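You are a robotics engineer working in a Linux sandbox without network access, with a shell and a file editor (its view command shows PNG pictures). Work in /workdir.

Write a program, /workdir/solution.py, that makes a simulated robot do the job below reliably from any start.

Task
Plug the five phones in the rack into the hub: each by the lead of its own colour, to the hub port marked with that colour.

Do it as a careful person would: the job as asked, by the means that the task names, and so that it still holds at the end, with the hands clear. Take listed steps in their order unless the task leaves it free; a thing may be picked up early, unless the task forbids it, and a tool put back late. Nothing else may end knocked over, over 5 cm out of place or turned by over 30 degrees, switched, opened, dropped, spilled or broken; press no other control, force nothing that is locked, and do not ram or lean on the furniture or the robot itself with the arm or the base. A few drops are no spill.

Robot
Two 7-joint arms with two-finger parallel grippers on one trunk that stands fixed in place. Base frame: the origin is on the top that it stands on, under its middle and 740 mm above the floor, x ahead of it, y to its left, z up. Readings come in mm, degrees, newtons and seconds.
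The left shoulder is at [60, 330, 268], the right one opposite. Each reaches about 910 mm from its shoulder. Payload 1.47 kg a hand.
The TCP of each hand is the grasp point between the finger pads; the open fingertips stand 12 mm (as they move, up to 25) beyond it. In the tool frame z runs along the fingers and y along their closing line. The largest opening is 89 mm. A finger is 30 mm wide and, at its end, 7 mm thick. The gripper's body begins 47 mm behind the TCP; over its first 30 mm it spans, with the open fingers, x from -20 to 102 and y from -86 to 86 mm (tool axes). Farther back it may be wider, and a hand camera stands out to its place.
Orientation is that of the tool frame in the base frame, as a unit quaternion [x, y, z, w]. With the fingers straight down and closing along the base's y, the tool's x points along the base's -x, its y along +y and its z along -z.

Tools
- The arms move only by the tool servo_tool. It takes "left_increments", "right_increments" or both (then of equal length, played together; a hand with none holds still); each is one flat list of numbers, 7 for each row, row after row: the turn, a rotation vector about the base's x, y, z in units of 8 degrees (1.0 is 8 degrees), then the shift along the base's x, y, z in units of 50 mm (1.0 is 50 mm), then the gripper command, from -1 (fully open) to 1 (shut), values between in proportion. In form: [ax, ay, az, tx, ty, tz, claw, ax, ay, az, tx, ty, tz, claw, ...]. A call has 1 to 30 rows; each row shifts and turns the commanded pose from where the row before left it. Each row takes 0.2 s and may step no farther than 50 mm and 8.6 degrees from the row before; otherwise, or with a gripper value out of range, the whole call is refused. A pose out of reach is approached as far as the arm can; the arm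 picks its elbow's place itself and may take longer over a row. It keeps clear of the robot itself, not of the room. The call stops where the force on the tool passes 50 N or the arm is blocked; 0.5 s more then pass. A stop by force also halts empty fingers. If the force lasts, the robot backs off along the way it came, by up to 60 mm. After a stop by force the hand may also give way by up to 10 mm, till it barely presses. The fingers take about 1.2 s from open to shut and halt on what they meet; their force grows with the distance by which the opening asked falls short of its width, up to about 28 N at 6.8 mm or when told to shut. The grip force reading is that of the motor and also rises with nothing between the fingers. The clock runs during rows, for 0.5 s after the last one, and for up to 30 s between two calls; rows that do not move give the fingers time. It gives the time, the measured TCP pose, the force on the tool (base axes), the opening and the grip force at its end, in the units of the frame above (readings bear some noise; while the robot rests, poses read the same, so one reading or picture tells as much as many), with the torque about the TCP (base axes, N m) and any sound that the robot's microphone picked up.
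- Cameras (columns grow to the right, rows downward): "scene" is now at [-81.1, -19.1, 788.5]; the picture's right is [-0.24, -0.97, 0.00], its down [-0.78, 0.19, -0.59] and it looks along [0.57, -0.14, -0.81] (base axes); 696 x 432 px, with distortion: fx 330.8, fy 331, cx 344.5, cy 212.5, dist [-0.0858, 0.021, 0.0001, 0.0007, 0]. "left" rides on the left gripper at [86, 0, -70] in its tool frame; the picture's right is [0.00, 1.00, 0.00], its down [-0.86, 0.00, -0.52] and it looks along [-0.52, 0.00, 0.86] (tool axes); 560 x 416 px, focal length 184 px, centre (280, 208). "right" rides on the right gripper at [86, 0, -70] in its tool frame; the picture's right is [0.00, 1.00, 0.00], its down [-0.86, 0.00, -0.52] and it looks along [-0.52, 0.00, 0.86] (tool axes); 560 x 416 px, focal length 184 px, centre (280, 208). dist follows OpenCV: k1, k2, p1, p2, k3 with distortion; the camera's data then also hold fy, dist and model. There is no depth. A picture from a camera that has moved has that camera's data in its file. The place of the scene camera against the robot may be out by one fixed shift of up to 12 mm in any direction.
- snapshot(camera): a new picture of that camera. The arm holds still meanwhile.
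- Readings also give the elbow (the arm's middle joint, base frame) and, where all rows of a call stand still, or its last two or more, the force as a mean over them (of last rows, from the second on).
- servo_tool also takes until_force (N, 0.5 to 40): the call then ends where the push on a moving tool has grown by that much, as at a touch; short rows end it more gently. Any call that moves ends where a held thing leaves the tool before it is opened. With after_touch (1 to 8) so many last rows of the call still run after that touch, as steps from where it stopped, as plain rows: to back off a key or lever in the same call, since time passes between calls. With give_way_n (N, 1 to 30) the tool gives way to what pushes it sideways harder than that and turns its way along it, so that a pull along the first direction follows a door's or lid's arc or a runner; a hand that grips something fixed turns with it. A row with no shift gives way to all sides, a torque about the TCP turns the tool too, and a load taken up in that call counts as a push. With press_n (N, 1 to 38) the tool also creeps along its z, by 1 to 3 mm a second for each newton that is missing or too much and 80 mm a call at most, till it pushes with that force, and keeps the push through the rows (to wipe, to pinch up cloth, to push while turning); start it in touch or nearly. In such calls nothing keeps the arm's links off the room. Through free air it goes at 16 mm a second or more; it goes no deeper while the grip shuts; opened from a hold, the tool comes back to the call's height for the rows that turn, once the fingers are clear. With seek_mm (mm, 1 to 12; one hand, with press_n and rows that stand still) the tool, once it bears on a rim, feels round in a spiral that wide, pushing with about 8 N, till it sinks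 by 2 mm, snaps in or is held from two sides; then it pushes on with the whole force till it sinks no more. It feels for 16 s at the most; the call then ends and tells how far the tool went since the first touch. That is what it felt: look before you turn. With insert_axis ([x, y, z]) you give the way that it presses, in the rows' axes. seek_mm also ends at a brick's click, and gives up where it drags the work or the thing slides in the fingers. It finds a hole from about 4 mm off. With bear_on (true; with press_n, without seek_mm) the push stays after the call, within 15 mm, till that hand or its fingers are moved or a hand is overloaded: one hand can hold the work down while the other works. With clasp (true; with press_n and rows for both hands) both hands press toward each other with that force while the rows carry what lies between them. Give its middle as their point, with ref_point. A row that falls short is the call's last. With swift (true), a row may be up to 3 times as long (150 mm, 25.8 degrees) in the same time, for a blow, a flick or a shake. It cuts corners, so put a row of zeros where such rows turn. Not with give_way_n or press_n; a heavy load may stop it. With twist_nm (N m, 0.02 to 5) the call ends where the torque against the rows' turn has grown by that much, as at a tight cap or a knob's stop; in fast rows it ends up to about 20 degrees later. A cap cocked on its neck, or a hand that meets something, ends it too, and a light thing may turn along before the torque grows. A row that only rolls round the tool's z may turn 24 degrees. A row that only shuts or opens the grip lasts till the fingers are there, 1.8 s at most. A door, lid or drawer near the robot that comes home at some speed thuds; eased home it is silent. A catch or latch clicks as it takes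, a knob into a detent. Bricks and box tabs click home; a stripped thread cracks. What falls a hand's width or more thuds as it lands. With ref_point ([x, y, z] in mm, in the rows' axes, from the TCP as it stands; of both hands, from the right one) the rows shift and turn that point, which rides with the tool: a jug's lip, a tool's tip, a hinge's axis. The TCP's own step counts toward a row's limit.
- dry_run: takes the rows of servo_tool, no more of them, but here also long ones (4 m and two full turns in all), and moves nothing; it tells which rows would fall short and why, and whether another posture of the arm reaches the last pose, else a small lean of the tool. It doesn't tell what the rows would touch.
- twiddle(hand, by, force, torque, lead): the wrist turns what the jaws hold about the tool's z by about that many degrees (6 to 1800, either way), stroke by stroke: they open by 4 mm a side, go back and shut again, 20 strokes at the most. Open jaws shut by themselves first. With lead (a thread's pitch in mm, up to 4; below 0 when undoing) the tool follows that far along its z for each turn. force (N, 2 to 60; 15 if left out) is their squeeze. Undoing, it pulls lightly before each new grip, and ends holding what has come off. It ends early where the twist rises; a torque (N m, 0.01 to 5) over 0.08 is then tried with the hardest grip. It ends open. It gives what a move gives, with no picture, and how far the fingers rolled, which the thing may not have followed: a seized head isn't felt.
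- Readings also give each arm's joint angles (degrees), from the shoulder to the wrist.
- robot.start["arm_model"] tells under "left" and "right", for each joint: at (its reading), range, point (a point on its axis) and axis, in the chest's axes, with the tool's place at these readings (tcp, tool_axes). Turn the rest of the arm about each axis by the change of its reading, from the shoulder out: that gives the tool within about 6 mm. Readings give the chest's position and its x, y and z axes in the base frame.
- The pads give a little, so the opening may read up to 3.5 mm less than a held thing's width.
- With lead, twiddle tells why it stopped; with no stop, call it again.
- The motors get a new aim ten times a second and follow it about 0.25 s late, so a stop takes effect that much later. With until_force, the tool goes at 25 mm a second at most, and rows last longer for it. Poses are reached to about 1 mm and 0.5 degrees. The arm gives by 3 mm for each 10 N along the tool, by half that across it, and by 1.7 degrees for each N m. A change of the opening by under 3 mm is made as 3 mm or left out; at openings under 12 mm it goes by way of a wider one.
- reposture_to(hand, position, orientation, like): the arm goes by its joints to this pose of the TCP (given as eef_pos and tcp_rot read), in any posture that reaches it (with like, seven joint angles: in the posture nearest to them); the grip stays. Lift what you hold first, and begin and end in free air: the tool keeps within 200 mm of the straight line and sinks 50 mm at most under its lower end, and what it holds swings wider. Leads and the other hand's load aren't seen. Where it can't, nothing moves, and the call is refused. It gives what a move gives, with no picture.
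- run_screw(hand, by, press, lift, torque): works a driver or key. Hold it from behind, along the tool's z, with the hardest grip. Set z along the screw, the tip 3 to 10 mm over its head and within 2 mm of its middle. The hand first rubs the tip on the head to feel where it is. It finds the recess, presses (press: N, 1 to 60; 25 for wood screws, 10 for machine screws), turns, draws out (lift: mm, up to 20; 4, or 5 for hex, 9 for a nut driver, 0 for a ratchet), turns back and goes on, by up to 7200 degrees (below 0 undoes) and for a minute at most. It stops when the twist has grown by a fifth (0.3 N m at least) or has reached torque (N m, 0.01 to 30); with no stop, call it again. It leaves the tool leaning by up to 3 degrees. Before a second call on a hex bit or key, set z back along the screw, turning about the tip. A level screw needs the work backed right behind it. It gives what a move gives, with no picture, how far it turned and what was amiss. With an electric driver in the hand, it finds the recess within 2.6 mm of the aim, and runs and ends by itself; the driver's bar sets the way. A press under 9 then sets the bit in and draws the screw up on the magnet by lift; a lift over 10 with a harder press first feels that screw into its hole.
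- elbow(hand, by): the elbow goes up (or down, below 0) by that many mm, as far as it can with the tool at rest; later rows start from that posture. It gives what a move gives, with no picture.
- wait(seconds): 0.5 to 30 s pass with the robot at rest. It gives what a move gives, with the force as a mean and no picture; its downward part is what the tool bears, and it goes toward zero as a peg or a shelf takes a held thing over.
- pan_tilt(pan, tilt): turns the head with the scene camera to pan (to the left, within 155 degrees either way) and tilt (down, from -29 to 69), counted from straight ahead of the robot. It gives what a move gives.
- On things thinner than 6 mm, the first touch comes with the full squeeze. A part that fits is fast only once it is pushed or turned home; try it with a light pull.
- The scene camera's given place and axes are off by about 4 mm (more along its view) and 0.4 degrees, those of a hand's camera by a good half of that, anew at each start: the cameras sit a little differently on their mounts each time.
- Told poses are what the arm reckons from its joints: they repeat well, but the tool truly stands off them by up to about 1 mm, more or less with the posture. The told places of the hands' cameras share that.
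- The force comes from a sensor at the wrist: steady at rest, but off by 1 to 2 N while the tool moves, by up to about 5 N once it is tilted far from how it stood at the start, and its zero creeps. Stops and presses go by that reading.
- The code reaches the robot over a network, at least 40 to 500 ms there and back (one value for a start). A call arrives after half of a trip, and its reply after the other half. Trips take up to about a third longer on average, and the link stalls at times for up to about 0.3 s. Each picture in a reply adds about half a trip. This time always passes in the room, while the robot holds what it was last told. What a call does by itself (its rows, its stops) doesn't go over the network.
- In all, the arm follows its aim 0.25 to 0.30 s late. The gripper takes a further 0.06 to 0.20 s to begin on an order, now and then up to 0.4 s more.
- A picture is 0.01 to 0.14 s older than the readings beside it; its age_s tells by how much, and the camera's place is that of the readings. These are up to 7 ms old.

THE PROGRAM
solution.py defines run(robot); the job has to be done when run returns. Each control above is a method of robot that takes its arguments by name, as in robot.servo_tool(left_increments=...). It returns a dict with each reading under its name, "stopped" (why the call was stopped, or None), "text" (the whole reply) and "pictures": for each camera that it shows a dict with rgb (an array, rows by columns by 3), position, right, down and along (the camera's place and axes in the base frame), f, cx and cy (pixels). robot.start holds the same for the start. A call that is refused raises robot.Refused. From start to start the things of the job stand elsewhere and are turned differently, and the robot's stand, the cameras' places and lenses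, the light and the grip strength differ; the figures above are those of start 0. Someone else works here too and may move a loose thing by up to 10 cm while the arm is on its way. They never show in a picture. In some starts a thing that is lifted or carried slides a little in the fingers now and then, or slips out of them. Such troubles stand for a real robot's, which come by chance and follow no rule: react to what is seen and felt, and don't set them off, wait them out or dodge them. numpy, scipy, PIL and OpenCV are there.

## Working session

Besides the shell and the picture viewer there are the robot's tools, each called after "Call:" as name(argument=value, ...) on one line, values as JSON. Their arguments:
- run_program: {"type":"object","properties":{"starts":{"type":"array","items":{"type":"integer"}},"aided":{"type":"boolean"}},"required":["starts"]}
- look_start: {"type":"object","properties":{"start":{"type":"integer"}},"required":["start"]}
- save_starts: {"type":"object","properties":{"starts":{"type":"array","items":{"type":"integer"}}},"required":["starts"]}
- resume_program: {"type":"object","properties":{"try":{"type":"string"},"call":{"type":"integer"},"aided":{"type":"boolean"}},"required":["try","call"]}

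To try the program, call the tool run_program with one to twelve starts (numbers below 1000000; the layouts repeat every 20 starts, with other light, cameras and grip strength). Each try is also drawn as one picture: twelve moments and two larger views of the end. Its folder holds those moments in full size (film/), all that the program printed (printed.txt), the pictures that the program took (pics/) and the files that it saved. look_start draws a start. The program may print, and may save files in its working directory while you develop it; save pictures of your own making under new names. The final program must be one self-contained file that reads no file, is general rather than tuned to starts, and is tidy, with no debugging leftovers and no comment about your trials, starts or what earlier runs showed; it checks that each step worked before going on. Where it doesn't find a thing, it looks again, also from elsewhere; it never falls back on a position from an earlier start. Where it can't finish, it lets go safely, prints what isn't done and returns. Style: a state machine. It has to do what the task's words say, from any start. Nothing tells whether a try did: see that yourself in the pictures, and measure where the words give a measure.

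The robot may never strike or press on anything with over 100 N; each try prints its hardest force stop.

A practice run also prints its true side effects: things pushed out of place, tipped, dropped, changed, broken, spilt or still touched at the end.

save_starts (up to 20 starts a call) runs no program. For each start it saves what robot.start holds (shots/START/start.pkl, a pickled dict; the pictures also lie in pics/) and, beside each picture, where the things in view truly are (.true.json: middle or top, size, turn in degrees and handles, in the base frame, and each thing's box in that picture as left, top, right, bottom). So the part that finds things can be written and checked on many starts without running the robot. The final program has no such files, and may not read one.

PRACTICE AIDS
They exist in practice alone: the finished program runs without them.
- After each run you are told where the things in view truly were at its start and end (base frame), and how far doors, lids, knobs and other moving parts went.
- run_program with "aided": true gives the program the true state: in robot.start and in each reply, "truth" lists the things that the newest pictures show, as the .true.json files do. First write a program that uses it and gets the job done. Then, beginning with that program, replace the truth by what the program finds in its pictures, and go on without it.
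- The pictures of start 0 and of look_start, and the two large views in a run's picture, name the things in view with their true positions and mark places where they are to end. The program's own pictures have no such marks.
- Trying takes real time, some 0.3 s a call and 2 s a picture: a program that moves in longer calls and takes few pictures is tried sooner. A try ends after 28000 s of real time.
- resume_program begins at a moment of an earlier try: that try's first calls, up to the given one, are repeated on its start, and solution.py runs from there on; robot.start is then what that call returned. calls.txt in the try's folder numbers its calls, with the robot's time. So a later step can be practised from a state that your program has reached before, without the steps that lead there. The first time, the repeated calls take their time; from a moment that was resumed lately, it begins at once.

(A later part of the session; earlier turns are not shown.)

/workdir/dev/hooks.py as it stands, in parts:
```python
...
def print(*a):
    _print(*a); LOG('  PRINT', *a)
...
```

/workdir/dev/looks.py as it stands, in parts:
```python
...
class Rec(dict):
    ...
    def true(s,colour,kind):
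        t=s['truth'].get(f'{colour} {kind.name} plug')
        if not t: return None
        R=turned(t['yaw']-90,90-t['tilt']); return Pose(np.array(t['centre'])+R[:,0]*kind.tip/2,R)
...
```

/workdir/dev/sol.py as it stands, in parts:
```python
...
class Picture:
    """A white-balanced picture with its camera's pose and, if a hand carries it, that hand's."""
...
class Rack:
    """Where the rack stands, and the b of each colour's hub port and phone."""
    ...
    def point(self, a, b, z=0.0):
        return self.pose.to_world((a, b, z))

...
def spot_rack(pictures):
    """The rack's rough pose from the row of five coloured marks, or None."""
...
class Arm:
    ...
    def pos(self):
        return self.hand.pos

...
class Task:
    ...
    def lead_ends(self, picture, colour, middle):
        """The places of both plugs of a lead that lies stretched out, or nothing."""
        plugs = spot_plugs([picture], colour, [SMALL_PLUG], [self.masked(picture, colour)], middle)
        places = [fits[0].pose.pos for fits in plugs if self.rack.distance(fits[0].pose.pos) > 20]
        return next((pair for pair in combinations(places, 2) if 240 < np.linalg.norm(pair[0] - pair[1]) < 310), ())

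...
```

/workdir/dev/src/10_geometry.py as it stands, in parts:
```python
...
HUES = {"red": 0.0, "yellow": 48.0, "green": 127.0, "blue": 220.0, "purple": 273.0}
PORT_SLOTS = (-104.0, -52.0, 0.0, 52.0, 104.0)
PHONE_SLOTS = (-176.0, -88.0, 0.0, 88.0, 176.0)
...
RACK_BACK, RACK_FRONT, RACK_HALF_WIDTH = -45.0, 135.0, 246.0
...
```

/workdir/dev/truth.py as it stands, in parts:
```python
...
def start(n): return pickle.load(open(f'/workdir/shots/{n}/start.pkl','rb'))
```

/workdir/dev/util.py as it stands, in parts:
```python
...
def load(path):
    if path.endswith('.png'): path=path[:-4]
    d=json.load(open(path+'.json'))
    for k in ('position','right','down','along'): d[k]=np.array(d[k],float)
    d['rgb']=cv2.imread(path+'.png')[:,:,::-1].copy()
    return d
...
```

```bash
cd /workdir && cat dev/src/70_task.py
```

```text
# ------------------------------------------------------------- state machine

LOOP_ROOM, TAUT_LENGTH, GRIP_MARGIN = 195.0, 225.0, 4.0
HANGING_HEIGHT, SPARE_LANE = 385.0, -135.0
MOST_SETBACKS = 7


class State(Enum):
    SURVEY = auto()
    CHOOSE = auto()
    FIND = auto()
    INSPECT = auto()
    GRIP = auto()
    CARRY = auto()
    AIM = auto()
    PUSH = auto()
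    PUSH_ON = auto()
    RELEASE = auto()
    PUT_DOWN = auto()
    RECOVER = auto()
    REVIEW = auto()
    DONE = auto()


@dataclass(eq=False)
class Job:
    """One plug to be seated. side: 1 if its lead loops out to the left, -1 to the right."""
    colour: str
    kind: Kind
    side: float
    near: np.ndarray
    partner: "Job" = None
    seated: bool = False
    setbacks: int = 0

    @property
    def tethered(self):
        return self.partner.seated

    @property
    def loose_kinds(self):
        return [self.kind] if self.tethered else [FLAT_PLUG, SMALL_PLUG]

    def __str__(self):
        return f"the {self.colour} lead to {'the hub' if self.kind is FLAT_PLUG else 'its phone'}"


@dataclass
class Hold:
    """The plug in the fingers: its pose in hand axes, the opening, and how unsure its height is."""
    pose: Pose
    opening: float
    doubt: float
    fit_to_plug_in: bool


class Task:
    def __init__(self, robot):
        self.robot = robot
        self.left, self.right = Arm(robot, "left"), Arm(robot, "right")
        self.arm = self.left
        self.rack = self.job = None
        self.jobs, self.lead_places = [], []
        self.plug = self.other_end = self.hold = self.insertion = None
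        self.surveys = self.reviews = 0

    def run(self):
        state = State.SURVEY
        while state is not State.DONE:
            try:
                state = getattr(self, state.name.lower())()
            except (Setback, self.robot.Refused) as trouble:
                print(f"Setback in {state.name}: {trouble}")
                state = State.CHOOSE if state is State.RECOVER else State.RECOVER
        self.finish()

    # places

    def home_of(self, job):
        """The pose of the job's plug when it is seated."""
        middle = self.rack.socket(job.colour, job.kind) + (job.kind.length / 2, 0, 0)
        return self.rack.pose.carrying(Pose(middle, np.eye(3)))

    def root_of(self, job):
        """The spot on the table under the cable's root when the job's plug is seated."""
        return self.home_of(job).to_world((job.kind.length / 2, 0, 0)) * FLAT

    def hand_target(self):
        """The TCP, yaw and pitch with which the held plug's tip is level at its socket's mouth."""
        mouth = self.rack.pose.carrying(Pose(self.rack.socket(self.job.colour, self.job.kind), np.eye(3)))
        hand = mouth.carrying(Pose(self.hold.pose.to_world(self.job.kind.nose), self.hold.pose.rot).inverse())
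        return hand.pos, hand.yaw, hand.pitch

    def landing(self, job):
        """Where, and along which heading, the job's plug lies best while the lead's other plug is seated.

        That is clear of the finished loops, off the mat, and no farther out than the leads lay.
        """
        root = self.root_of(job.partner)
        places = np.array(self.lead_places or [root + (1000, 1000, 0)])
        outline = cv2.convexHull(places[:, :2].astype(np.float32))

        def cost(yaw):
            spot = root + TAUT_LENGTH * heading(yaw)
            on_mat = cv2.pointPolygonTest(outline, (float(spot[0]), float(spot[1])), True) + 75
            past_edge = spot[0] - places[:, 0].max() - 35
            room = self.rack.pose.to_local(spot)[0] - LOOP_ROOM - 25 * (job.setbacks % 3)
            return abs(room) + 3 * max(on_mat, 0) + 4 * max(past_edge, 0) + 4 * max(-room - 15, 0) * (job.setbacks == 0)

        yaw = min(self.rack.pose.yaw + job.side * np.arange(20, 80, 2), key=cost)
        return root + TAUT_LENGTH * heading(yaw), yaw

    # looking

    def use(self, arm):
        if arm is not self.arm:
            self.arm.park()
            self.arm = arm
        return arm

    def overlook(self, spot, height):
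        """A picture of the table around a spot, by the nearer hand."""
        arm = self.use(self.left if spot[1] > 120 else self.right)
        arm.fly(spot * FLAT + (0.4 * (height - 280), 0.0, height), 0.0)
        arm.unwind()
        return arm.look()

    def sweep(self, near):
        """Spots that cover the table, beginning with the given one."""
        spots = [np.array([x, y, 0.0]) for x in (280.0, 560.0) for y in (-420.0, -140.0, 140.0, 420.0)]
        return [near] + sorted(spots, key=lambda spot: np.linalg.norm(spot - near))

    def masked(self, picture, colour):
        return picture.gripper() | self.rack.coloured_parts(picture, colour)

    def update_rack(self, picture, hidden=None):
        """Fits the rack anew to a picture, wherever it has got to; tells whether that worked."""
        pose = fit_rack([picture], self.rack, hidden=hidden)
        if pose is None and (rough := spot_rack([picture])) is not None:
            pose = fit_rack([picture], Rack(rough, self.rack.ports, self.rack.phones), hidden=hidden)
        if pose is not None:
            self.rack.pose = pose
        return pose is not None

    def calibrate(self, arm, rough):
        """Views the hub's marks from four poses, which fixes both the rack and the hand's camera."""
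        pictures = []
        for turn, height, back in ((0, 260, 20), (-100, 190, 20), (0, 160, -60), (75, 170, 20)):
            yaw = rough.yaw + turn * arm.side
            arm.fly(rough.to_world((MARK_MIDDLE, 0, height)) - back * heading(yaw), yaw)
            pictures.append(arm.look())
            if len(pictures) == 1 and (rough := spot_rack(pictures)) is None:
                raise Setback("the rack is not where it was seen")
        rack = read_rack(pictures, rough)
        pose = rack and fit_rack(pictures, rack, calibrate=True)
        if pose is None:
            raise Setback("the hub's marks were not made out")
        arm.lens = pictures[0].hand.relative(pictures[0].camera)
        return Rack(pose, rack.ports, rack.phones)

    def lead_ends(self, picture, colour, middle):
        """The places of both plugs of a lead that lies stretched out, or nothing."""
        plugs = spot_plugs([picture], colour, [SMALL_PLUG], [self.masked(picture, colour)], middle)
        places = [fits[0].pose.pos for fits in plugs if self.rack.distance(fits[0].pose.pos) > 20]
        return next((pair for pair in combinations(places, 2) if 240 < np.linalg.norm(pair[0] - pair[1]) < 310), ())

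    def list_jobs(self):
        """Maps the leads and orders the work from the rack's middle outward, so that loose ends land clear."""
        middle, picture = self.rack.point(80, -RACK_HALF_WIDTH - 130), Picture(self.robot.start["pictures"]["scene"])
        for height in (360.0, 330.0):
            glimpsed = [place for colour in HUES for place in self.lead_ends(picture, colour, middle)]
            middle = np.mean(glimpsed, axis=0) if glimpsed else middle
            picture = self.overlook(middle, height)
            ends = {colour: self.lead_ends(picture, colour, middle) for colour in HUES}
            if all(ends.values()):
                break
        for colour, b in sorted(self.rack.phones.items(), key=lambda item: (item[1] < 0, abs(item[1]))):
            self.lead_places += ends[colour]
            offset = b - self.rack.ports[colour]
            side = 1.0 if (offset if abs(offset) > 30 else b) > 0 else -1.0
            flat = Job(colour, FLAT_PLUG, side, np.mean(ends[colour] or [middle], axis=0))
            flat.partner = Job(colour, SMALL_PLUG, side, flat.near, flat)
            self.jobs += [flat, flat.partner]

    def plugs_around(self, spot):
        """The loose plugs of the job's lead in two views of a spot, the likeliest to be the job's own first."""
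        job = self.job
        pictures = [self.overlook(spot, 230.0 if job.tethered else 330.0)]
        self.arm.fly(self.arm.pos + (0.0, -70.0 * self.arm.side, -20.0), 0.0)
        pictures.append(self.arm.look())
        if job.tethered:
            self.update_rack(pictures[1])
        hidden = [self.masked(picture, job.colour) for picture in pictures]
        plugs = spot_plugs(pictures, job.colour, job.loose_kinds, hidden, spot, np.arange(5.0, 115.0, 8.0))
        if job.tethered:
            plugs = [fits for fits in plugs if np.linalg.norm(fits[0].pose.pos - self.home_of(job.partner).pos) > 50]
        plugs.sort(key=lambda fits: fits[0].misfit + 0.1 * (self.rack.distance(fits[0].pose.pos) == 0))
        plugs = plugs[:len(job.loose_kinds)]
        plugs.sort(key=lambda fits: sum(fit.misfit * (1 if fit.kind is job.kind else -1) for fit in fits))
        return [fits[0] for fits in plugs]

    def arm_for(self, plug):
        """The arm that reaches the plug and, if it can, the socket too."""
        job = self.job
        socket = self.home_of(job).to_world((35, 0, FINGERTIP))
        arms = [self.left, self.right] if job.tethered and job.side > 0 else [self.right, self.left]
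        return max(arms, key=lambda arm: (arm.reaches(plug.pose.to_world((8, 0, 20))), arm.reaches(socket)))

    def measure(self, plug):
        """Fits a plug to three close views; the hand ends just above the grip."""
        job, arm = self.job, self.use(self.arm_for(plug))
        if job.tethered:
            usual = self.rack.pose.yaw - 100 * job.side
            yaw = usual + wrap(plug.pose.yaw - usual)
        else:
            yaw = arm.easiest_yaw(plug.pose.pos, plug.pose.yaw)
        pictures, hidden = [], []
        for view, offset in enumerate(((-45, 50, 85), (-45, -50, 85), (6, 0, 45))):
            if view == 2:
                yaw += wrap(plug.pose.yaw - yaw)
            goal = arm.within_reach(plug.pose.pos + turned(yaw) @ offset)
            if self.rack.distance(goal) < 25:
                goal[2] = max(goal[2], CLEAR_HEIGHT if self.rack.pose.to_local(goal)[0] < 100 else 115.0)
            if view == 0:
                arm.fly(goal, yaw)
            else:
                arm.go((goal * FLAT + max(goal[2], arm.pos[2]) * UP, yaw), step=25)
                arm.lower((goal, yaw))
            pictures.append(arm.look())
            hidden.append(self.masked(pictures[-1], job.colour))
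            spread = (10, 10, 10, 30, 30, 30) if view else (10, 10, 3, 30, 10, 10)
            plug = min((fit_plug(pictures, job.colour, kind, plug.pose, spread, hidden) for kind in job.loose_kinds),
                       key=lambda fit: fit.misfit)
            if plug.misfit > 0.25:
                raise Setback(f"the {job.colour} plug is not where it was seen")
        return plug

    def shows_seated(self, job, picture):
        home = self.home_of(job)
        hidden = [picture.gripper() | self.rack.coloured_parts(picture, job.colour, 0)]
        seen = fit_plug([picture], job.colour, job.kind, home, (5, 2, 0, 0, 0, 0), hidden)
        return seen.misfit < 0.3 and np.abs(home.to_local(seen.pose.pos)).max() < 4.0

    def confirm_seat(self, job):
        """Looks at the job's socket from above, and from either side if the plug does not show in it."""
        for aside in (0.0, 50.0, -50.0):
            self.arm.fly(self.home_of(job).to_world((-62, aside, 0)) * FLAT + CLEAR_HEIGHT * UP, self.rack.pose.yaw)
            picture = self.arm.look()
            if aside:
                self.update_rack(picture)
            if self.shows_seated(job, picture):
                return True
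        job.seated, job.near = False, self.home_of(job).to_world((60, 0, 0))
        return False

    # handling

    def check_hold(self):
        if self.arm.opening < self.hold.opening - 2.5:
            self.job.near = self.arm.pos * FLAT
            raise Setback("the plug slipped out of the fingers")

    def lift_lead(self, **guard):
        """Peels the whole lead off the table until it hangs from the hand."""
        arm, yaw, start = self.arm, self.arm.yaw, self.arm.pos * FLAT
        run = self.other_end.pose.pos * FLAT - start if self.other_end else 150 * heading(yaw)
        straight = bearing(start - arm.shoulder)
        easier = straight + np.clip(yaw - straight, -135, 135)
        arm.swing((start + 0.1 * run + max(110, arm.pos[2]) * UP, easier), (start + 0.4 * run + 220 * UP, easier),
                  (start + 0.6 * run + HANGING_HEIGHT * UP, easier, 15), step=25, **guard)
        self.check_hold()

    def lay_lead(self, end, yaw, last):
        """Sets the hanging plug down far out along a heading, then draws the lead back to lie behind the hand."""
        arm, out = self.arm, heading(yaw)
        arm.swing((end + 130 * out + HANGING_HEIGHT * UP, yaw, 20), step=30)
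        arm.swing((end + 165 * out + 320 * UP, yaw, 30), step=15)
        arm.pause(1.5)
        self.check_hold()
        arm.swing((end + 165 * out + 262 * UP, yaw, 30), (end + 115 * out + 235 * UP, yaw, 20),
                  (end + 55 * out + 195 * UP, (2 * yaw + last[1]) / 3, 8), last, step=15, turn=5)

    def let_go(self):
        """Opens the hand, after setting down what it holds, and lifts it clear."""
        arm, holding = self.arm, self.hold and self.arm.opening > 1.5
        self.hold = None
        if holding:
            arm.shift(min(-3 - arm.lowest(), 0) * UP, step=4, until_force=4)
        arm.grip(PICK_OPENING)
        arm.rise(CLEAR_HEIGHT)

    # states

    def survey(self):
        """Finds the rack, calibrates both hand cameras on its marks and lists the jobs."""
        self.surveys += 1
        first = [Picture(data) for data in self.robot.start["pictures"].values()]
        rough = spot_rack(first) if self.surveys == 1 else None
        spots = iter(self.sweep(np.array([380.0, 0.0, 0.0])))
        while rough is None:
            if (spot := next(spots, None)) is None:
                raise Setback("the rack is not in sight")
            rough = spot_rack([self.overlook(spot, 320.0)])
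        for arm in (self.left, self.right):
            self.rack = self.calibrate(self.use(arm), rough)
            rough = self.rack.pose
        self.list_jobs()
        return State.CHOOSE

    def choose(self):
        if not self.jobs:
            return State.SURVEY if self.surveys < 4 else State.DONE
        self.job = next((job for job in self.jobs if not job.seated and job.setbacks < MOST_SETBACKS
                         and (job.kind is FLAT_PLUG or job.tethered)), None)
        return State.FIND if self.job else State.REVIEW

    def find(self):
        """Looks over the table for the job's plug, or else for its lead's other end."""
        for spot in self.sweep(self.job.near):
            plugs = self.plugs_around(spot)
            if 0 < len(plugs) < len(self.job.loose_kinds):
                plugs = max(plugs, self.plugs_around(plugs[0].pose.to_world((120, 0, 0))), key=len)
            if plugs:
                self.plug, self.other_end = (*plugs, None)[:2]
                self.job.near = np.mean([plug.pose.pos for plug in plugs], axis=0)
                return State.INSPECT
        raise Setback(f"the {self.job.colour} lead is not in sight")

    def inspect(self):
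        """Measures the plug to be gripped. A lead that keeps giving trouble is taken by its other end."""
        if self.other_end and self.job.setbacks % 3 == 2:
            self.plug, self.other_end = self.measure(self.other_end), self.plug
            return State.GRIP
        self.plug = self.measure(self.plug)
        if self.other_end and self.plug.kind is not self.job.kind:
            self.plug, self.other_end = self.measure(self.other_end), self.plug
        return State.GRIP

    def grip(self):
        """Leans the hand as the plug leans, feels down to what it lies on and shuts the fingers on its body."""
        job, arm, plug, kind = self.job, self.arm, self.plug.pose, self.plug.kind
        yaw, pitch, roll = angles_of(plug.rot)
        yaw = arm.yaw + wrap(yaw - arm.yaw)
        roll = np.sign(roll) * np.clip(abs(roll) - 7, 0, 20) * (abs(roll) < 40)
        attitude = (yaw, np.clip(pitch - 2, 0, 22), roll)
        if not arm.reaches(plug.pos + 40 * UP, *attitude):
            attitude = (yaw, 0.0, 0.0)
        axes = turned(*attitude)
        above = plug.pos + axes @ (FINGER_HALF_WIDTH + GRIP_MARGIN - kind.length / 2, 0, FINGERTIP + 11)
        arm.go((above * FLAT + arm.pos[2] * UP, *attitude), step=10)
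        arm.lower((above, *attitude))
        arm.settle(above, 0.7)
        arm.shift(-20 * axes[:, 2], step=2.5, until_force=3)
        floor = arm.lowest() if arm.stopped else -np.inf
        arm.shift(0.5 * UP)
        arm.grip(0)
        if arm.opening < 4.5:
            raise Setback("the fingers missed the plug")
        pose = Pose(arm.hand.to_local(plug.pos) * (1, 0, 1), turned(0, pitch - arm.hand.pitch))
        error = floor + kind.resting_tip_height(pitch, roll) - plug.to_world(kind.nose)[2]
        resting = abs(error) < 2.5
        pose.pos[2] += error if resting else 0.0
        square = abs(arm.opening - kind.width) < 1.3 and abs(pose.pitch) < 15 and pose.pos[2] > 1 - FINGERTIP
        self.hold = Hold(pose, arm.opening, 0.9 if resting else 1.5, square and kind is job.kind)
        out, *aside = self.home_of(job).to_local(plug.pos)
        if out < kind.tip and np.linalg.norm(aside) < 4:
            return State.PUSH_ON
        arm.go((arm.pos + 20 * UP, yaw), step=10)
        self.check_hold()
        target, *attitude = self.hand_target()
        if self.hold.fit_to_plug_in and arm.reaches(target + 8 * self.rack.pose.rot[:, 0], *attitude):
            return State.CARRY
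        job.setbacks += 1
        return State.PUT_DOWN

    def carry(self):
        """Brings the plug before its socket; a phone is come at from the side, which brushes cables away."""
        job, arm, axes = self.job, self.arm, self.rack.pose.rot
        target, yaw, pitch = self.hand_target()
        if job.tethered:
            arm.swing((arm.pos * FLAT + max(target[2] + 25, arm.pos[2]) * UP, arm.yaw),
                      (target + axes @ (55, 40 * job.side, 35), yaw), (target + axes @ (14, -35, 35), yaw, pitch),
                      (target + axes @ (14, -35, 0), yaw, pitch), (target + axes @ (14, 0, 0), yaw, pitch),
                      step=12, turn=6)
        else:
            job.partner.near, direction = self.landing(job.partner)
            self.lift_lead()
            self.lay_lead(target * FLAT + axes @ (12, 0, 0), direction, (target + axes @ (25, 0, 55), yaw))
        self.check_hold()
        return State.AIM

    def aim(self):
        """Measures the socket once more from right in front of it."""
        job, arm, rack = self.job, self.arm, self.rack
        if job.kind is FLAT_PLUG:
            picture = arm.look()
            plug = picture.outline(arm.hand.carrying(self.hold.pose).to_world(box((-25, -9, -6), (40, 9, 6))), 2)
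            if not self.update_rack(picture, plug):
                raise Setback("the hub is not in sight")
        target, *attitude = self.hand_target()
        arm.swing((target + 20 * rack.pose.rot[:, 0], *attitude), step=10, turn=5)
        self.check_hold()
        aside = 0.0 if job.kind is FLAT_PLUG else measure_socket(arm.look(), rack, job.colour)
        self.insertion = Insertion(arm, job.kind, rack.pose.rot, target + (aside or 0.0) * rack.pose.rot[:, 1],
                                   attitude, (2.0 if aside is None else 0.7, self.hold.doubt))
        return State.PUSH

    def push(self):
        if not self.insertion.search():
            self.arm.shift(12 * self.rack.pose.rot[:, 0], step=6)
            raise Setback("the socket was not found by touch")
        return State.RELEASE

    def push_on(self):
        """Pushes home a plug that was found standing in its socket."""
        target, *attitude = self.hand_target()
        Insertion(self.arm, self.job.kind, self.rack.pose.rot, target, attitude, (1.0, 1.0)).press(22.0)
        self.job.setbacks += 1
        return State.RELEASE

    def release(self):
        """Lets go, lifts the hand clear and looks whether the plug stayed in."""
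        job, arm = self.job, self.arm
        job.seated, self.hold = True, None
        arm.grip(job.kind.width + 12)
        arm.travel((arm.pos + 40 * UP, arm.yaw, arm.hand.pitch), step=20)
        arm.claw = claw_for(PICK_OPENING)
        if not self.confirm_seat(job):
            raise Setback("the plug did not stay in")
        return State.CHOOSE

    def put_down(self):
        """Lays the held plug on free table with its cable drawn straight, so that it falls flat for a fresh grip."""
        job, arm, rack = self.job, self.arm, self.rack
        self.hold.fit_to_plug_in = False
        if job.tethered:
            job.near, _ = self.landing(job)
            yaw, ahead = rack.pose.yaw - 172 * job.side, self.root_of(job.partner) + TAUT_LENGTH * rack.pose.rot[:, 0]
            arm.swing((arm.pos * FLAT + max(arm.pos[2], 110) * UP, arm.yaw), (ahead + 110 * UP, yaw),
                      (job.near + 95 * UP, yaw), step=12, turn=6)
        else:
            end = rack.point(SPARE_LANE, 120 * arm.side - rack.pose.pos[1])
            yaw = rack.pose.yaw - 90 * arm.side
            self.lift_lead(until_force=4)
            job.near = end + 140 * heading(yaw)
            self.lay_lead(end + 15 * heading(yaw), yaw, (end + 90 * UP, yaw))
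        self.let_go()
        return State.CHOOSE

    def recover(self):
        if self.job:
            self.job.setbacks += 1
        if self.hold and self.hold.fit_to_plug_in and self.arm.opening > 4.5:
            self.arm.shift(10 * self.arm.hand.rot[:, 0], step=6)
            return State.PUT_DOWN
        self.let_go()
        return State.CHOOSE

    def review(self):
        """Looks at every plug once more; any that is not seated is done again."""
        self.reviews += 1
        for b in (-130.0, 0.0, 130.0) if self.reviews < 4 else ():
            arm = self.use(self.left if b >= 0 else self.right)
            arm.fly(self.rack.point(40, b, 190), self.rack.pose.yaw)
            picture = arm.look()
            self.update_rack(picture)
            for job in self.jobs:
                in_view = abs(self.rack.socket(job.colour, job.kind)[1] - b) < 65
                if job.seated and in_view and not self.shows_seated(job, picture) and not self.confirm_seat(job):
                    job.setbacks += 1
                    return State.CHOOSE
        return State.DONE

    def finish(self):
        with suppress(Setback, self.robot.Refused):
            self.arm.park()
        undone = [str(job) for job in self.jobs if not job.seated] if self.jobs else ["any lead, as the rack was not found"]
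        print("Not plugged in: " + "; ".join(undone) if undone else "All five phones are plugged into the hub.")


def run(robot):
    Task(robot).run()
```

```bash
cd /workdir && cat dev/hooks.py dev/build.sh dev/ed.py dev/summ.py dev/events.py dev/looks.py; ls dev shots runs
```

```text
# ======================= dev hooks =======================
import time as _time, traceback as _tb, pickle as _pk, sys as _sys
np.set_printoptions(precision=1, suppress=True, linewidth=250)
class _Spy:
    def __init__(s, robot):
        s.r = robot; s.start = robot.start; s.Refused = robot.Refused; s.T = {t['name']: t for t in robot.start.get('truth', [])}; s.t = 0; s.n = 0; s.fresh = {}; s.last = None
    def __getattr__(s, k):
        f = getattr(s.r, k)
        def g(**kw):
            r = f(**kw); s.n += 1; s.t = r.get('t', s.t)
            if k != 'snapshot': s.last = r
            if r.get('truth') and k == 'snapshot':
                s.fresh = {t['name']: t for t in r['truth']}; s.T.update(s.fresh)
            if r.get('stopped') and ('as was asked' not in r['stopped'] or kw.get('until_force') == 10): LOG('  STOP', r['stopped'][:200])
            if r.get('heard') and r['heard'] != 'snap': LOG('  HEARD', r['heard'])
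            return r
        return g
_LOG = []; _S = None; _REC = []; _TR = []
def LOG(*a):
    _LOG.append(f'[{_S.n} {_S.t:.0f}s] ' + ' '.join(str(x) for x in a)); open('log.txt', 'a').write(_LOG[-1] + '\n')
def _true(colour, kind):
    t = _S.fresh.get(f'{colour} {kind.name} plug')
    if not t: return None
    R = turned(t['yaw'] - 90, 90 - t['tilt']); return Pose(np.array(t['centre']) + R[:, 0] * kind.tip / 2, R)
def _ps(p): return 'None' if p is None else f'{p.pos} {angles_of(p.rot).round().astype(int)}'
def _wrap(cls, name, after=None, before=None):
    f = getattr(cls, name)
    def g(self, *a, **k):
        if before: before(self, *a)
        r = f(self, *a, **k)
        if after: after(self, r, *a)
        return r
    setattr(cls, name, g)
def look_at_hold(s):
    s.arm.look(); t = _true(s.job.colour, s.plug.kind); LOG('   inhand', _ps(s.hold.pose), 'true', _ps(t and s.arm.hand.relative(t)), s.arm.opening)
_wrap(Task, 'grip', lambda s, r: (LOG('   held', _ps(s.hold.pose), s.arm.opening, s.hold.fit_to_plug_in, s.hold.doubt), look_at_hold(s)))
_wrap(Task, 'aim', lambda s, r: look_at_hold(s))
for _st in State:
    if _st is not State.DONE and _st is not State.CHOOSE:
        _wrap(Task, _st.name.lower(), before=lambda s, _st=_st: LOG(_st.name, s.job.colour + ' ' + s.job.kind.name if s.job else '', s.arm.name[0], s.arm.pos, s.arm.joints.round().astype(int)))
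def _seen(s, r):
    t = _true(s.job.colour, s.plug.kind); LOG('   plug', s.plug.kind.name, _ps(s.plug.pose), f'{s.plug.misfit:.2f}', 'true', _ps(t), 'other', s.other_end and _ps(s.other_end.pose))
_wrap(Task, 'find', _seen); _wrap(Task, 'inspect', _seen)
_wrap(Task, 'calibrate', lambda s, r, arm, rough: LOG('   rack', _ps(r.pose), f'{r.pose.yaw:.2f}', arm.lens.pos, _S.T.get('flashing hub', {}).get('centre')))
_wrap(Task, 'list_jobs', lambda s, r: LOG('   leads', len(s.lead_places), [j.colour for j in s.jobs[::2]]))
_wrap(Task, 'update_rack', lambda s, r, *a: LOG('   rack', r, s.rack.pose.pos[:2], f'{s.rack.pose.yaw:.2f}'))
_wrap(Task, 'landing', lambda s, r, j: LOG('   landing', s.rack.pose.to_local(r[0]), r[1]))
_fp = fit_plug
def fit_plug(*a, **k):
    global _LAST
    _LAST = _fp(*a, **k); return _LAST
_wrap(Task, 'shows_seated', lambda s, r, j, p: LOG('   seated?', j.colour, j.kind.name, r, s.home_of(j).to_local(_LAST.pose.pos), f'{_LAST.misfit:.2f}', 'true', _ps((t := _true(j.colour, j.kind)) and s.home_of(j).relative(t))))
_ms = measure_socket
def measure_socket(p, rack, c):
    r = _ms(p, rack, c); LOG('   socket', r); return r
_pr = Insertion.press
def _press(s, lim):
    tr = []; pl = s.place; arm = s.arm; f0 = arm.force; m0 = np.array(_S.last[arm.name + '_moment']); want = turned(*s.attitude); p0 = pl()
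    def place():
        p = pl(); tr.append(np.r_[p, (arm.force - f0) @ s.axes, (np.array(_S.last[arm.name + '_moment']) - m0) @ s.axes, Rotation.from_matrix(arm.hand.rot @ want.T).as_rotvec(degrees=True) @ s.axes, arm.opening]); return p
    s.place = place
    try: r = None; r = _pr(s, lim); return r
    finally:
        del s.place; c = [x for x in tr if x[3] > 2.5] or tr
        if c: LOG('   probe', p0[1:], r, 'touch', c[0][:3], 'end', c[-1][:3], 'rest', (arm.force - f0) @ s.axes, 'F', ' '.join(f'{x[0]:.1f}:{x[3]:.0f}' for x in tr))
        _TR.append(dict(n=_S.n, job=(_TASK.job.colour, _TASK.job.kind.name), ok=r, tr=np.array(tr), nose=want @ _TASK.hold.pose.to_world(s.kind.nose) @ s.axes))
        arm.probes = getattr(arm, 'probes', 0) + 1
Insertion.press = _press
_look = Arm.look
def _look2(s):
    p = _look(s); P = lambda q: (q.pos, q.rot)
    names = []; f = _sys._getframe(1)
    while f and len(names) < 6: names.append(f.f_code.co_name); f = f.f_back
    j = _TASK.job; h = _TASK.hold
    _REC.append(dict(n=_S.n, arm=s.name, hand=P(p.hand), camera=P(p.camera), opening=p.opening, truth=dict(_S.fresh), where=[x for x in names if x not in ('g', '<lambda>')],
                     job=j and (j.colour, j.kind.name), held=h and (_TASK.plug.kind.name, P(h.pose)), rack=_TASK.rack and (P(_TASK.rack.pose), _TASK.rack.ports, _TASK.rack.phones)))
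    return p
Arm.look = _look2
class _Abort(Exception): pass
_SET = [0]; _MAXSET = 7
def _count(s):
    _SET[0] += 1
    if _SET[0] > _MAXSET: s.arm.look(); raise _Abort()
_wrap(Task, 'recover', before=_count)
_wrap(Task, 'put_down', before=_count)
_print = print
def print(*a):
    _print(*a); LOG('  PRINT', *a)
def run(robot):
    global _S, _TASK
    _S = _Spy(robot); task = _TASK = Task(_S); t0 = _time.time(); c0 = _time.process_time()
    try: task.run()
    except _Abort: print('aborted')
    except Exception: print(_tb.format_exc())
    _pk.dump(_REC, open('looks.pkl', 'wb')); _pk.dump(_TR, open('presses.pkl', 'wb'))
    print('real', int(_time.time() - t0), 'cpu', int(_time.process_time() - c0), 'sim', int(_S.t), 'calls', _S.n, 'probes', getattr(task.left, 'probes', 0) + getattr(task.right, 'probes', 0))
#!/bin/bash
cd /workdir; cat dev/src/*.py > dev/sol.py
if [ "$1" = dev ]; then cat dev/sol.py dev/hooks.py $2 > solution.py; elif [ "$1" = final ]; then cp dev/sol.py solution.py; fi
G,P,R,PL,A,I,T,H=[f'/workdir/dev/src/{n}.py' for n in ('10_geometry','20_picture','30_rack','40_plug','50_arm','60_insert','70_task')]+['/workdir/dev/hooks.py']
def sub(f,a,b):
    s=open(f).read(); assert s.count(a)==1,(f,a,s.count(a)); open(f,'w').write(s.replace(a,b))
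import sys,re,glob
for d in sorted(sum([glob.glob(f'/workdir/runs/{a}_start*') for a in sys.argv[1:]],[]),key=lambda d:(d.split('_')[0],int(d.split('start')[1]))):
    out=[];ev=[];cur=None;racks=[]
    for l in open(d+'/log.txt'):
        m=re.match(r'\[(\d+) (\d+)s\] (\S*)\s*(.*)',l); n,t,k,rest=m.groups()
        if k=='PUSH': w=rest.split(); cur=[w[0][0]+w[1][0],0,0,0]; out.append(cur)
        if rest.startswith('probe'):
            F=[float(x.split(':')[1]) for x in rest.split(' F ')[1].split()]; cur[1]+=1; cur[2]=max(cur[2],max(F)); cur[3]=max(F) if ' True ' in rest else -1
        if rest.startswith(('STOP','HEARD')) or 'Setback' in rest or 'Traceback' in rest or 'Not plugged' in rest or 'aborted' in rest: ev.append(f'{n}:{rest[:70].replace("PRINT ","").replace("Setback in ","")}')
        if k in('PUT_DOWN','TOPPLE','RELAY'): ev.append(f'{n}:{k} {" ".join(rest.split()[:2])}')
        if rest.startswith('rack'):
            v=re.findall(r'-?\d+\.?\d*',rest); racks.append((float(v[0]),float(v[1]),float(v[-1]) if 'True' in rest or 'False' in rest else float(v[6])))
    print(d.split('/')[-1],f'{t}s',' '.join(f'{c[0]}:{c[3]:.0f}'+(f'(x{c[1]},{c[2]:.0f})' if c[1]!=1 else '') for c in out),'| rack',racks[1:2],racks[-1:])
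    if ev: print('     ','; '.join(ev)[:700])
from looks import *
import sys
for d in sorted(sum([glob.glob(f'/workdir/runs/{a}_start*') for a in sys.argv[1:]],[]),key=lambda d:int(d.split('start')[1])):
    if not os.path.exists(d+'/looks.pkl'): continue
    L=looks(d); last={}; begun=set(); out=[]; first={}
    for r in L:
        for name,t in r.truth.items():
            c=np.array(t['centre']); col=name.split()[0]
            if name in last and 'lead' not in name and 'phone' not in name and (col not in begun or 'plug' not in name) and np.linalg.norm(c-last[name])>6: out.append(f'{r.n}:{name} {(c-last[name]).round()}')
            last[name]=c
        if r.job and r.where[0] in('look_at_hold',) or (r.job and r.where[0]=='inspect' and r.hand[0][2]<70): begun.add(r.job[0])
        if r.where[0]=='look_at_hold' and r.held:
            t=r.true(r.job[0],KINDS[r.held[0]])
            if t:
                h=Pose(*r.hand).relative(t)
                if r.where[1]=='grip': first[r.job]=h
                elif r.job in first:
                    dp=h.pos-first[r.job].pos; da=angles_of(h.rot)-angles_of(first[r.job].rot)
                    if np.abs(dp).max()>2.0 or abs(da[1])>4.5: out.append(f'{r.n}:slid {r.job} {dp} {da[1]:.0f}')
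    print(d.split('/')[-1],'; '.join(out)[:600])
"""looks(run_dir) -> list of records with .pic() giving the calibrated Picture"""
import sys,glob,pickle,os; sys.path.insert(0,'/workdir/dev')
from sol import *
from util import load
np.set_printoptions(precision=1, suppress=True, linewidth=220)
class Rec(dict):
    __getattr__=dict.__getitem__
    def pic(s): return Picture(load(s['file']),Pose(*s['camera']),Pose(*s['hand']),s['opening'])
    def rk(s): return Rack(Pose(*s['rack'][0]),s['rack'][1],s['rack'][2])
    def true(s,colour,kind):
        t=s['truth'].get(f'{colour} {kind.name} plug')
        if not t: return None
        R=turned(t['yaw']-90,90-t['tilt']); return Pose(np.array(t['centre'])+R[:,0]*kind.tip/2,R)
def looks(d):
    R=[Rec(r) for r in pickle.load(open(d+'/looks.pkl','rb'))]
    fs=sorted((f for f in glob.glob(d+'/pics/*.png') if int(os.path.basename(f).split('_')[0])>0),key=lambda f:int(os.path.basename(f).split('_')[0]))
    for r,f in zip(R,fs): r['file']=f; assert r['arm'] in f
    return [r for r in R if 'file' in r]
KINDS={'flat':FLAT_PLUG,'small':SMALL_PLUG}
def ps(p): return 'None' if p is None else f'{p.pos} {angles_of(p.rot).round().astype(int)}'
dev:
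base.py
build.sh
e1.py
e2.py
e3.py
e4.py
e5.py
e6.py
e7.py
e8.py
e9.py
ed.py
events.py
hooks.py
last.sh
looks.py
mont.py
shim.py
sol.py
src
src_014
summ.py
t1.py
t10.py
t11.py
t12.py
t13.py
t14.py
t15.py
t2.py
t20.py
t21.py
t22.py
t23.py
t24.py
t25.py
t26.py
t27.py
t28.py
t3.py
t4.py
t5.py
t6.py
t7.py
t8.py
t9.py
truth.py
util.py
x1.py

runs:
002_start1
003_start0
004_start3
005_start3
006_start3
007_start3
008_start3
009_start3
010_start3
011_start0
011_start13
011_start7
012_start3
013_start3
013_start5
014_start0
014_start1
014_start10
014_start11
014_start12
014_start13
014_start2
014_start4
014_start6
014_start7
014_start8
014_start9
015_start1
016_start1
017_start1
018_start1
019_start1
020_start1

shots:
0
1
10
11
12
13
14
15
16
17
18
19
2
3
4
5
6
7
8
9
```

```bash
cd /workdir && cat dev/util.py && cat > dev/t30.py <<'E'
from looks import *
import json,time
class R:
    class Refused(Exception): pass
for s in range(20):
    st=pickle.load(open(f'/workdir/shots/{s}/start.pkl','rb')); r=R(); r.start=st
    t=Task(r); t0=time.time()
    first=[Picture(d) for d in st['pictures'].values()]
    rough=spot_rack(first)
    t.rack=Rack(rough,dict(zip(['yellow','red','blue','purple','green'],PORT_SLOTS)),dict(zip(['red','yellow','green','blue','purple'],PHONE_SLOTS)))
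    middle=t.rack.point(80,-RACK_HALF_WIDTH-130)
    tr=[x for f in glob.glob(f'/workdir/shots/{s}/pics/*.true.json') for x in (lambda j:j if isinstance(j,list) else j.get('things',j))(json.load(open(f)))]
    pl={x['name']:x['centre'] for x in tr if 'plug' in x['name']}
    out=[]
    for cam in ('scene','right'):
        p=Picture(st['pictures'][cam])
        g=[place for c in HUES for place in t.lead_ends(p,c,middle)]
        out.append((len(g),np.mean(g,axis=0)[:2].round() if g else None))
    print(s,rough.pos[:2],middle[:2],out,'true',len(pl),np.mean(list(pl.values()),axis=0)[:2],f'{time.time()-t0:.1f}s')
E
cd dev && bash build.sh && python t30.py
```

```text
import json,cv2,numpy as np,glob
from scipy.spatial.transform import Rotation as Rot
def load(path):
    if path.endswith('.png'): path=path[:-4]
    d=json.load(open(path+'.json'))
    for k in ('position','right','down','along'): d[k]=np.array(d[k],float)
    d['rgb']=cv2.imread(path+'.png')[:,:,::-1].copy()
    return d
def proj(c,P):
    P=np.asarray(P,float)-c['position']
    z=P@c['along']; x=P@c['right']/z; y=P@c['down']/z
    if 'dist' in c:
        k1,k2,p1,p2,k3=c['dist']; r=x*x+y*y; g=1+k1*r+k2*r*r+k3*r**3
        x,y=x*g+2*p1*x*y+p2*(r+2*x*x),y*g+p1*(r+2*y*y)+2*p2*x*y
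    return np.stack([c['cx']+c['f']*x,c['cy']+c.get('fy',c['f'])*y],-1)
def ray(c,uv):
    uv=np.asarray(uv,float)
    return c['along']+((uv[...,0]-c['cx'])/c['f'])[...,None]*c['right']+((uv[...,1]-c['cy'])/c['f'])[...,None]*c['down']
def rect(c,o,eu,ev,ur,vr,s=4,grid=10,gamma=1.0):
    u=np.arange(ur[0],ur[1],1/s); v=np.arange(vr[0],vr[1],1/s)
    P=np.asarray(o,float)+u[None,:,None]*np.asarray(eu,float)+v[:,None,None]*np.asarray(ev,float)
    uv=(proj(c,P)-0.5).astype(np.float32)
    im=cv2.remap(c['rgb'],uv[...,0],uv[...,1],cv2.INTER_CUBIC)[:,:,::-1].copy()
    im=(255*(im/255.)**gamma).astype(np.uint8)
    if grid:
        for k in range(int(np.ceil(ur[0]/grid))*grid,int(ur[1]),grid):
            x=int((k-ur[0])*s); cv2.line(im,(x,0),(x,6),(0,255,255),1)
            if k%(2*grid)==0: cv2.putText(im,str(k),(x-8,16),0,0.33,(0,255,255),1)
        for k in range(int(np.ceil(vr[0]/grid))*grid,int(vr[1]),grid):
            y=int((k-vr[0])*s); cv2.line(im,(0,y),(6,y),(0,255,255),1); cv2.putText(im,str(k),(8,y+3),0,0.33,(0,255,255),1)
    return im
0 [335.2  57.5] [ 454.1 -308. ] [(10, array([ 510., -360.])), (10, array([ 507., -346.]))] true 10 [ 502.8 -343.5] 4.2s
1 [360.5 123.7] [ 380.7 -260.2] [(10, array([ 453., -307.])), (10, array([ 468., -302.]))] true 10 [ 464.2 -304. ] 3.9s
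2 [342.5 126.7] [ 382.8 -255.6] [(10, array([ 440., -308.])), (10, array([ 440., -296.]))] true 10 [ 438.6 -297.1] 4.0s
3 [388.6  56.7] [ 448.8 -323. ] [(8, array([ 502., -372.])), (10, array([ 494., -355.]))] true 10 [ 495.3 -357. ] 4.0s
4 [373.3 121.2] [ 547.9 -221.3] [(10, array([ 440., -266.])), (10, array([ 434., -273.]))] true 10 [ 430.9 -275.5] 4.2s
5 [398.3  81.3] [ 418.5 -302.6] [(10, array([ 479., -331.])), (10, array([ 495., -349.]))] true 10 [ 496.2 -348.1] 4.1s
6 [372.8  61.5] [ 433.  -318.2] [(10, array([ 477., -340.])), (10, array([ 472., -345.]))] true 10 [ 466.9 -341.8] 4.0s
7 [359.1  30.2] [ 419.3 -349.5] [(6, array([ 475., -336.])), (10, array([ 461., -377.]))] true 10 [ 460.2 -376.8] 4.1s
8 [402.2  88. ] [ 462.4 -291.7] [(10, array([ 504., -342.])), (8, array([ 504., -357.]))] true 10 [ 502.3 -344.8] 3.5s
9 [367.7 118.5] [ 387.9 -265.4] [(10, array([ 462., -288.])), (10, array([ 460., -294.]))] true 10 [ 458.9 -295.3] 4.0s
10 [342.6 133.2] [ 442.1 -238.1] [(10, array([ 500., -266.])), (10, array([ 511., -275.]))] true 10 [ 505.6 -275.9] 4.4s
11 [349.1  54.6] [ 505.6 -296.5] [(10, array([ 489., -342.])), (10, array([ 483., -342.]))] true 10 [ 479.9 -336.1] 3.9s
12 [373.   86.7] [ 472.6 -284.6] [(10, array([ 437., -312.])), (10, array([ 430., -296.]))] true 10 [ 430.  -298.7] 4.0s
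13 [348.8 119.3] [ 467.7 -246.3] [(10, array([ 416., -306.])), (10, array([ 422., -298.]))] true 10 [ 425.3 -301. ] 3.8s
14 [299.5  10.3] [ 474.1 -332.1] [(8, array([ 443., -401.])), (10, array([ 433., -401.]))] true 10 [ 430.4 -398.4] 3.5s
15 [353.6  36. ] [ 433.6 -340. ] [(10, array([ 511., -362.])), (10, array([ 514., -350.]))] true 10 [ 508.2 -353.5] 4.1s
16 [354.6 125.3] [ 511.  -225.9] [(10, array([ 447., -296.])), (10, array([ 440., -294.]))] true 10 [ 437.  -292.1] 4.3s
17 [329.6  48. ] [ 409.6 -328. ] [(10, array([ 493., -350.])), (10, array([ 480., -352.]))] true 10 [ 479.7 -353.1] 4.0s
18 [360.4  30.2] [ 498.2 -328.7] [(8, array([ 500., -353.])), (10, array([ 496., -380.]))] true 10 [ 493.  -379.8] 4.0s
19 [307. 105.] [ 367.2 -274.7] [(10, array([ 436., -284.])), (10, array([ 439., -290.]))] true 10 [ 436.5 -290.6] 3.7s
```

```bash
cd /workdir && bash dev/build.sh dev && python -c "import solution"
```

```text
(no output)
```

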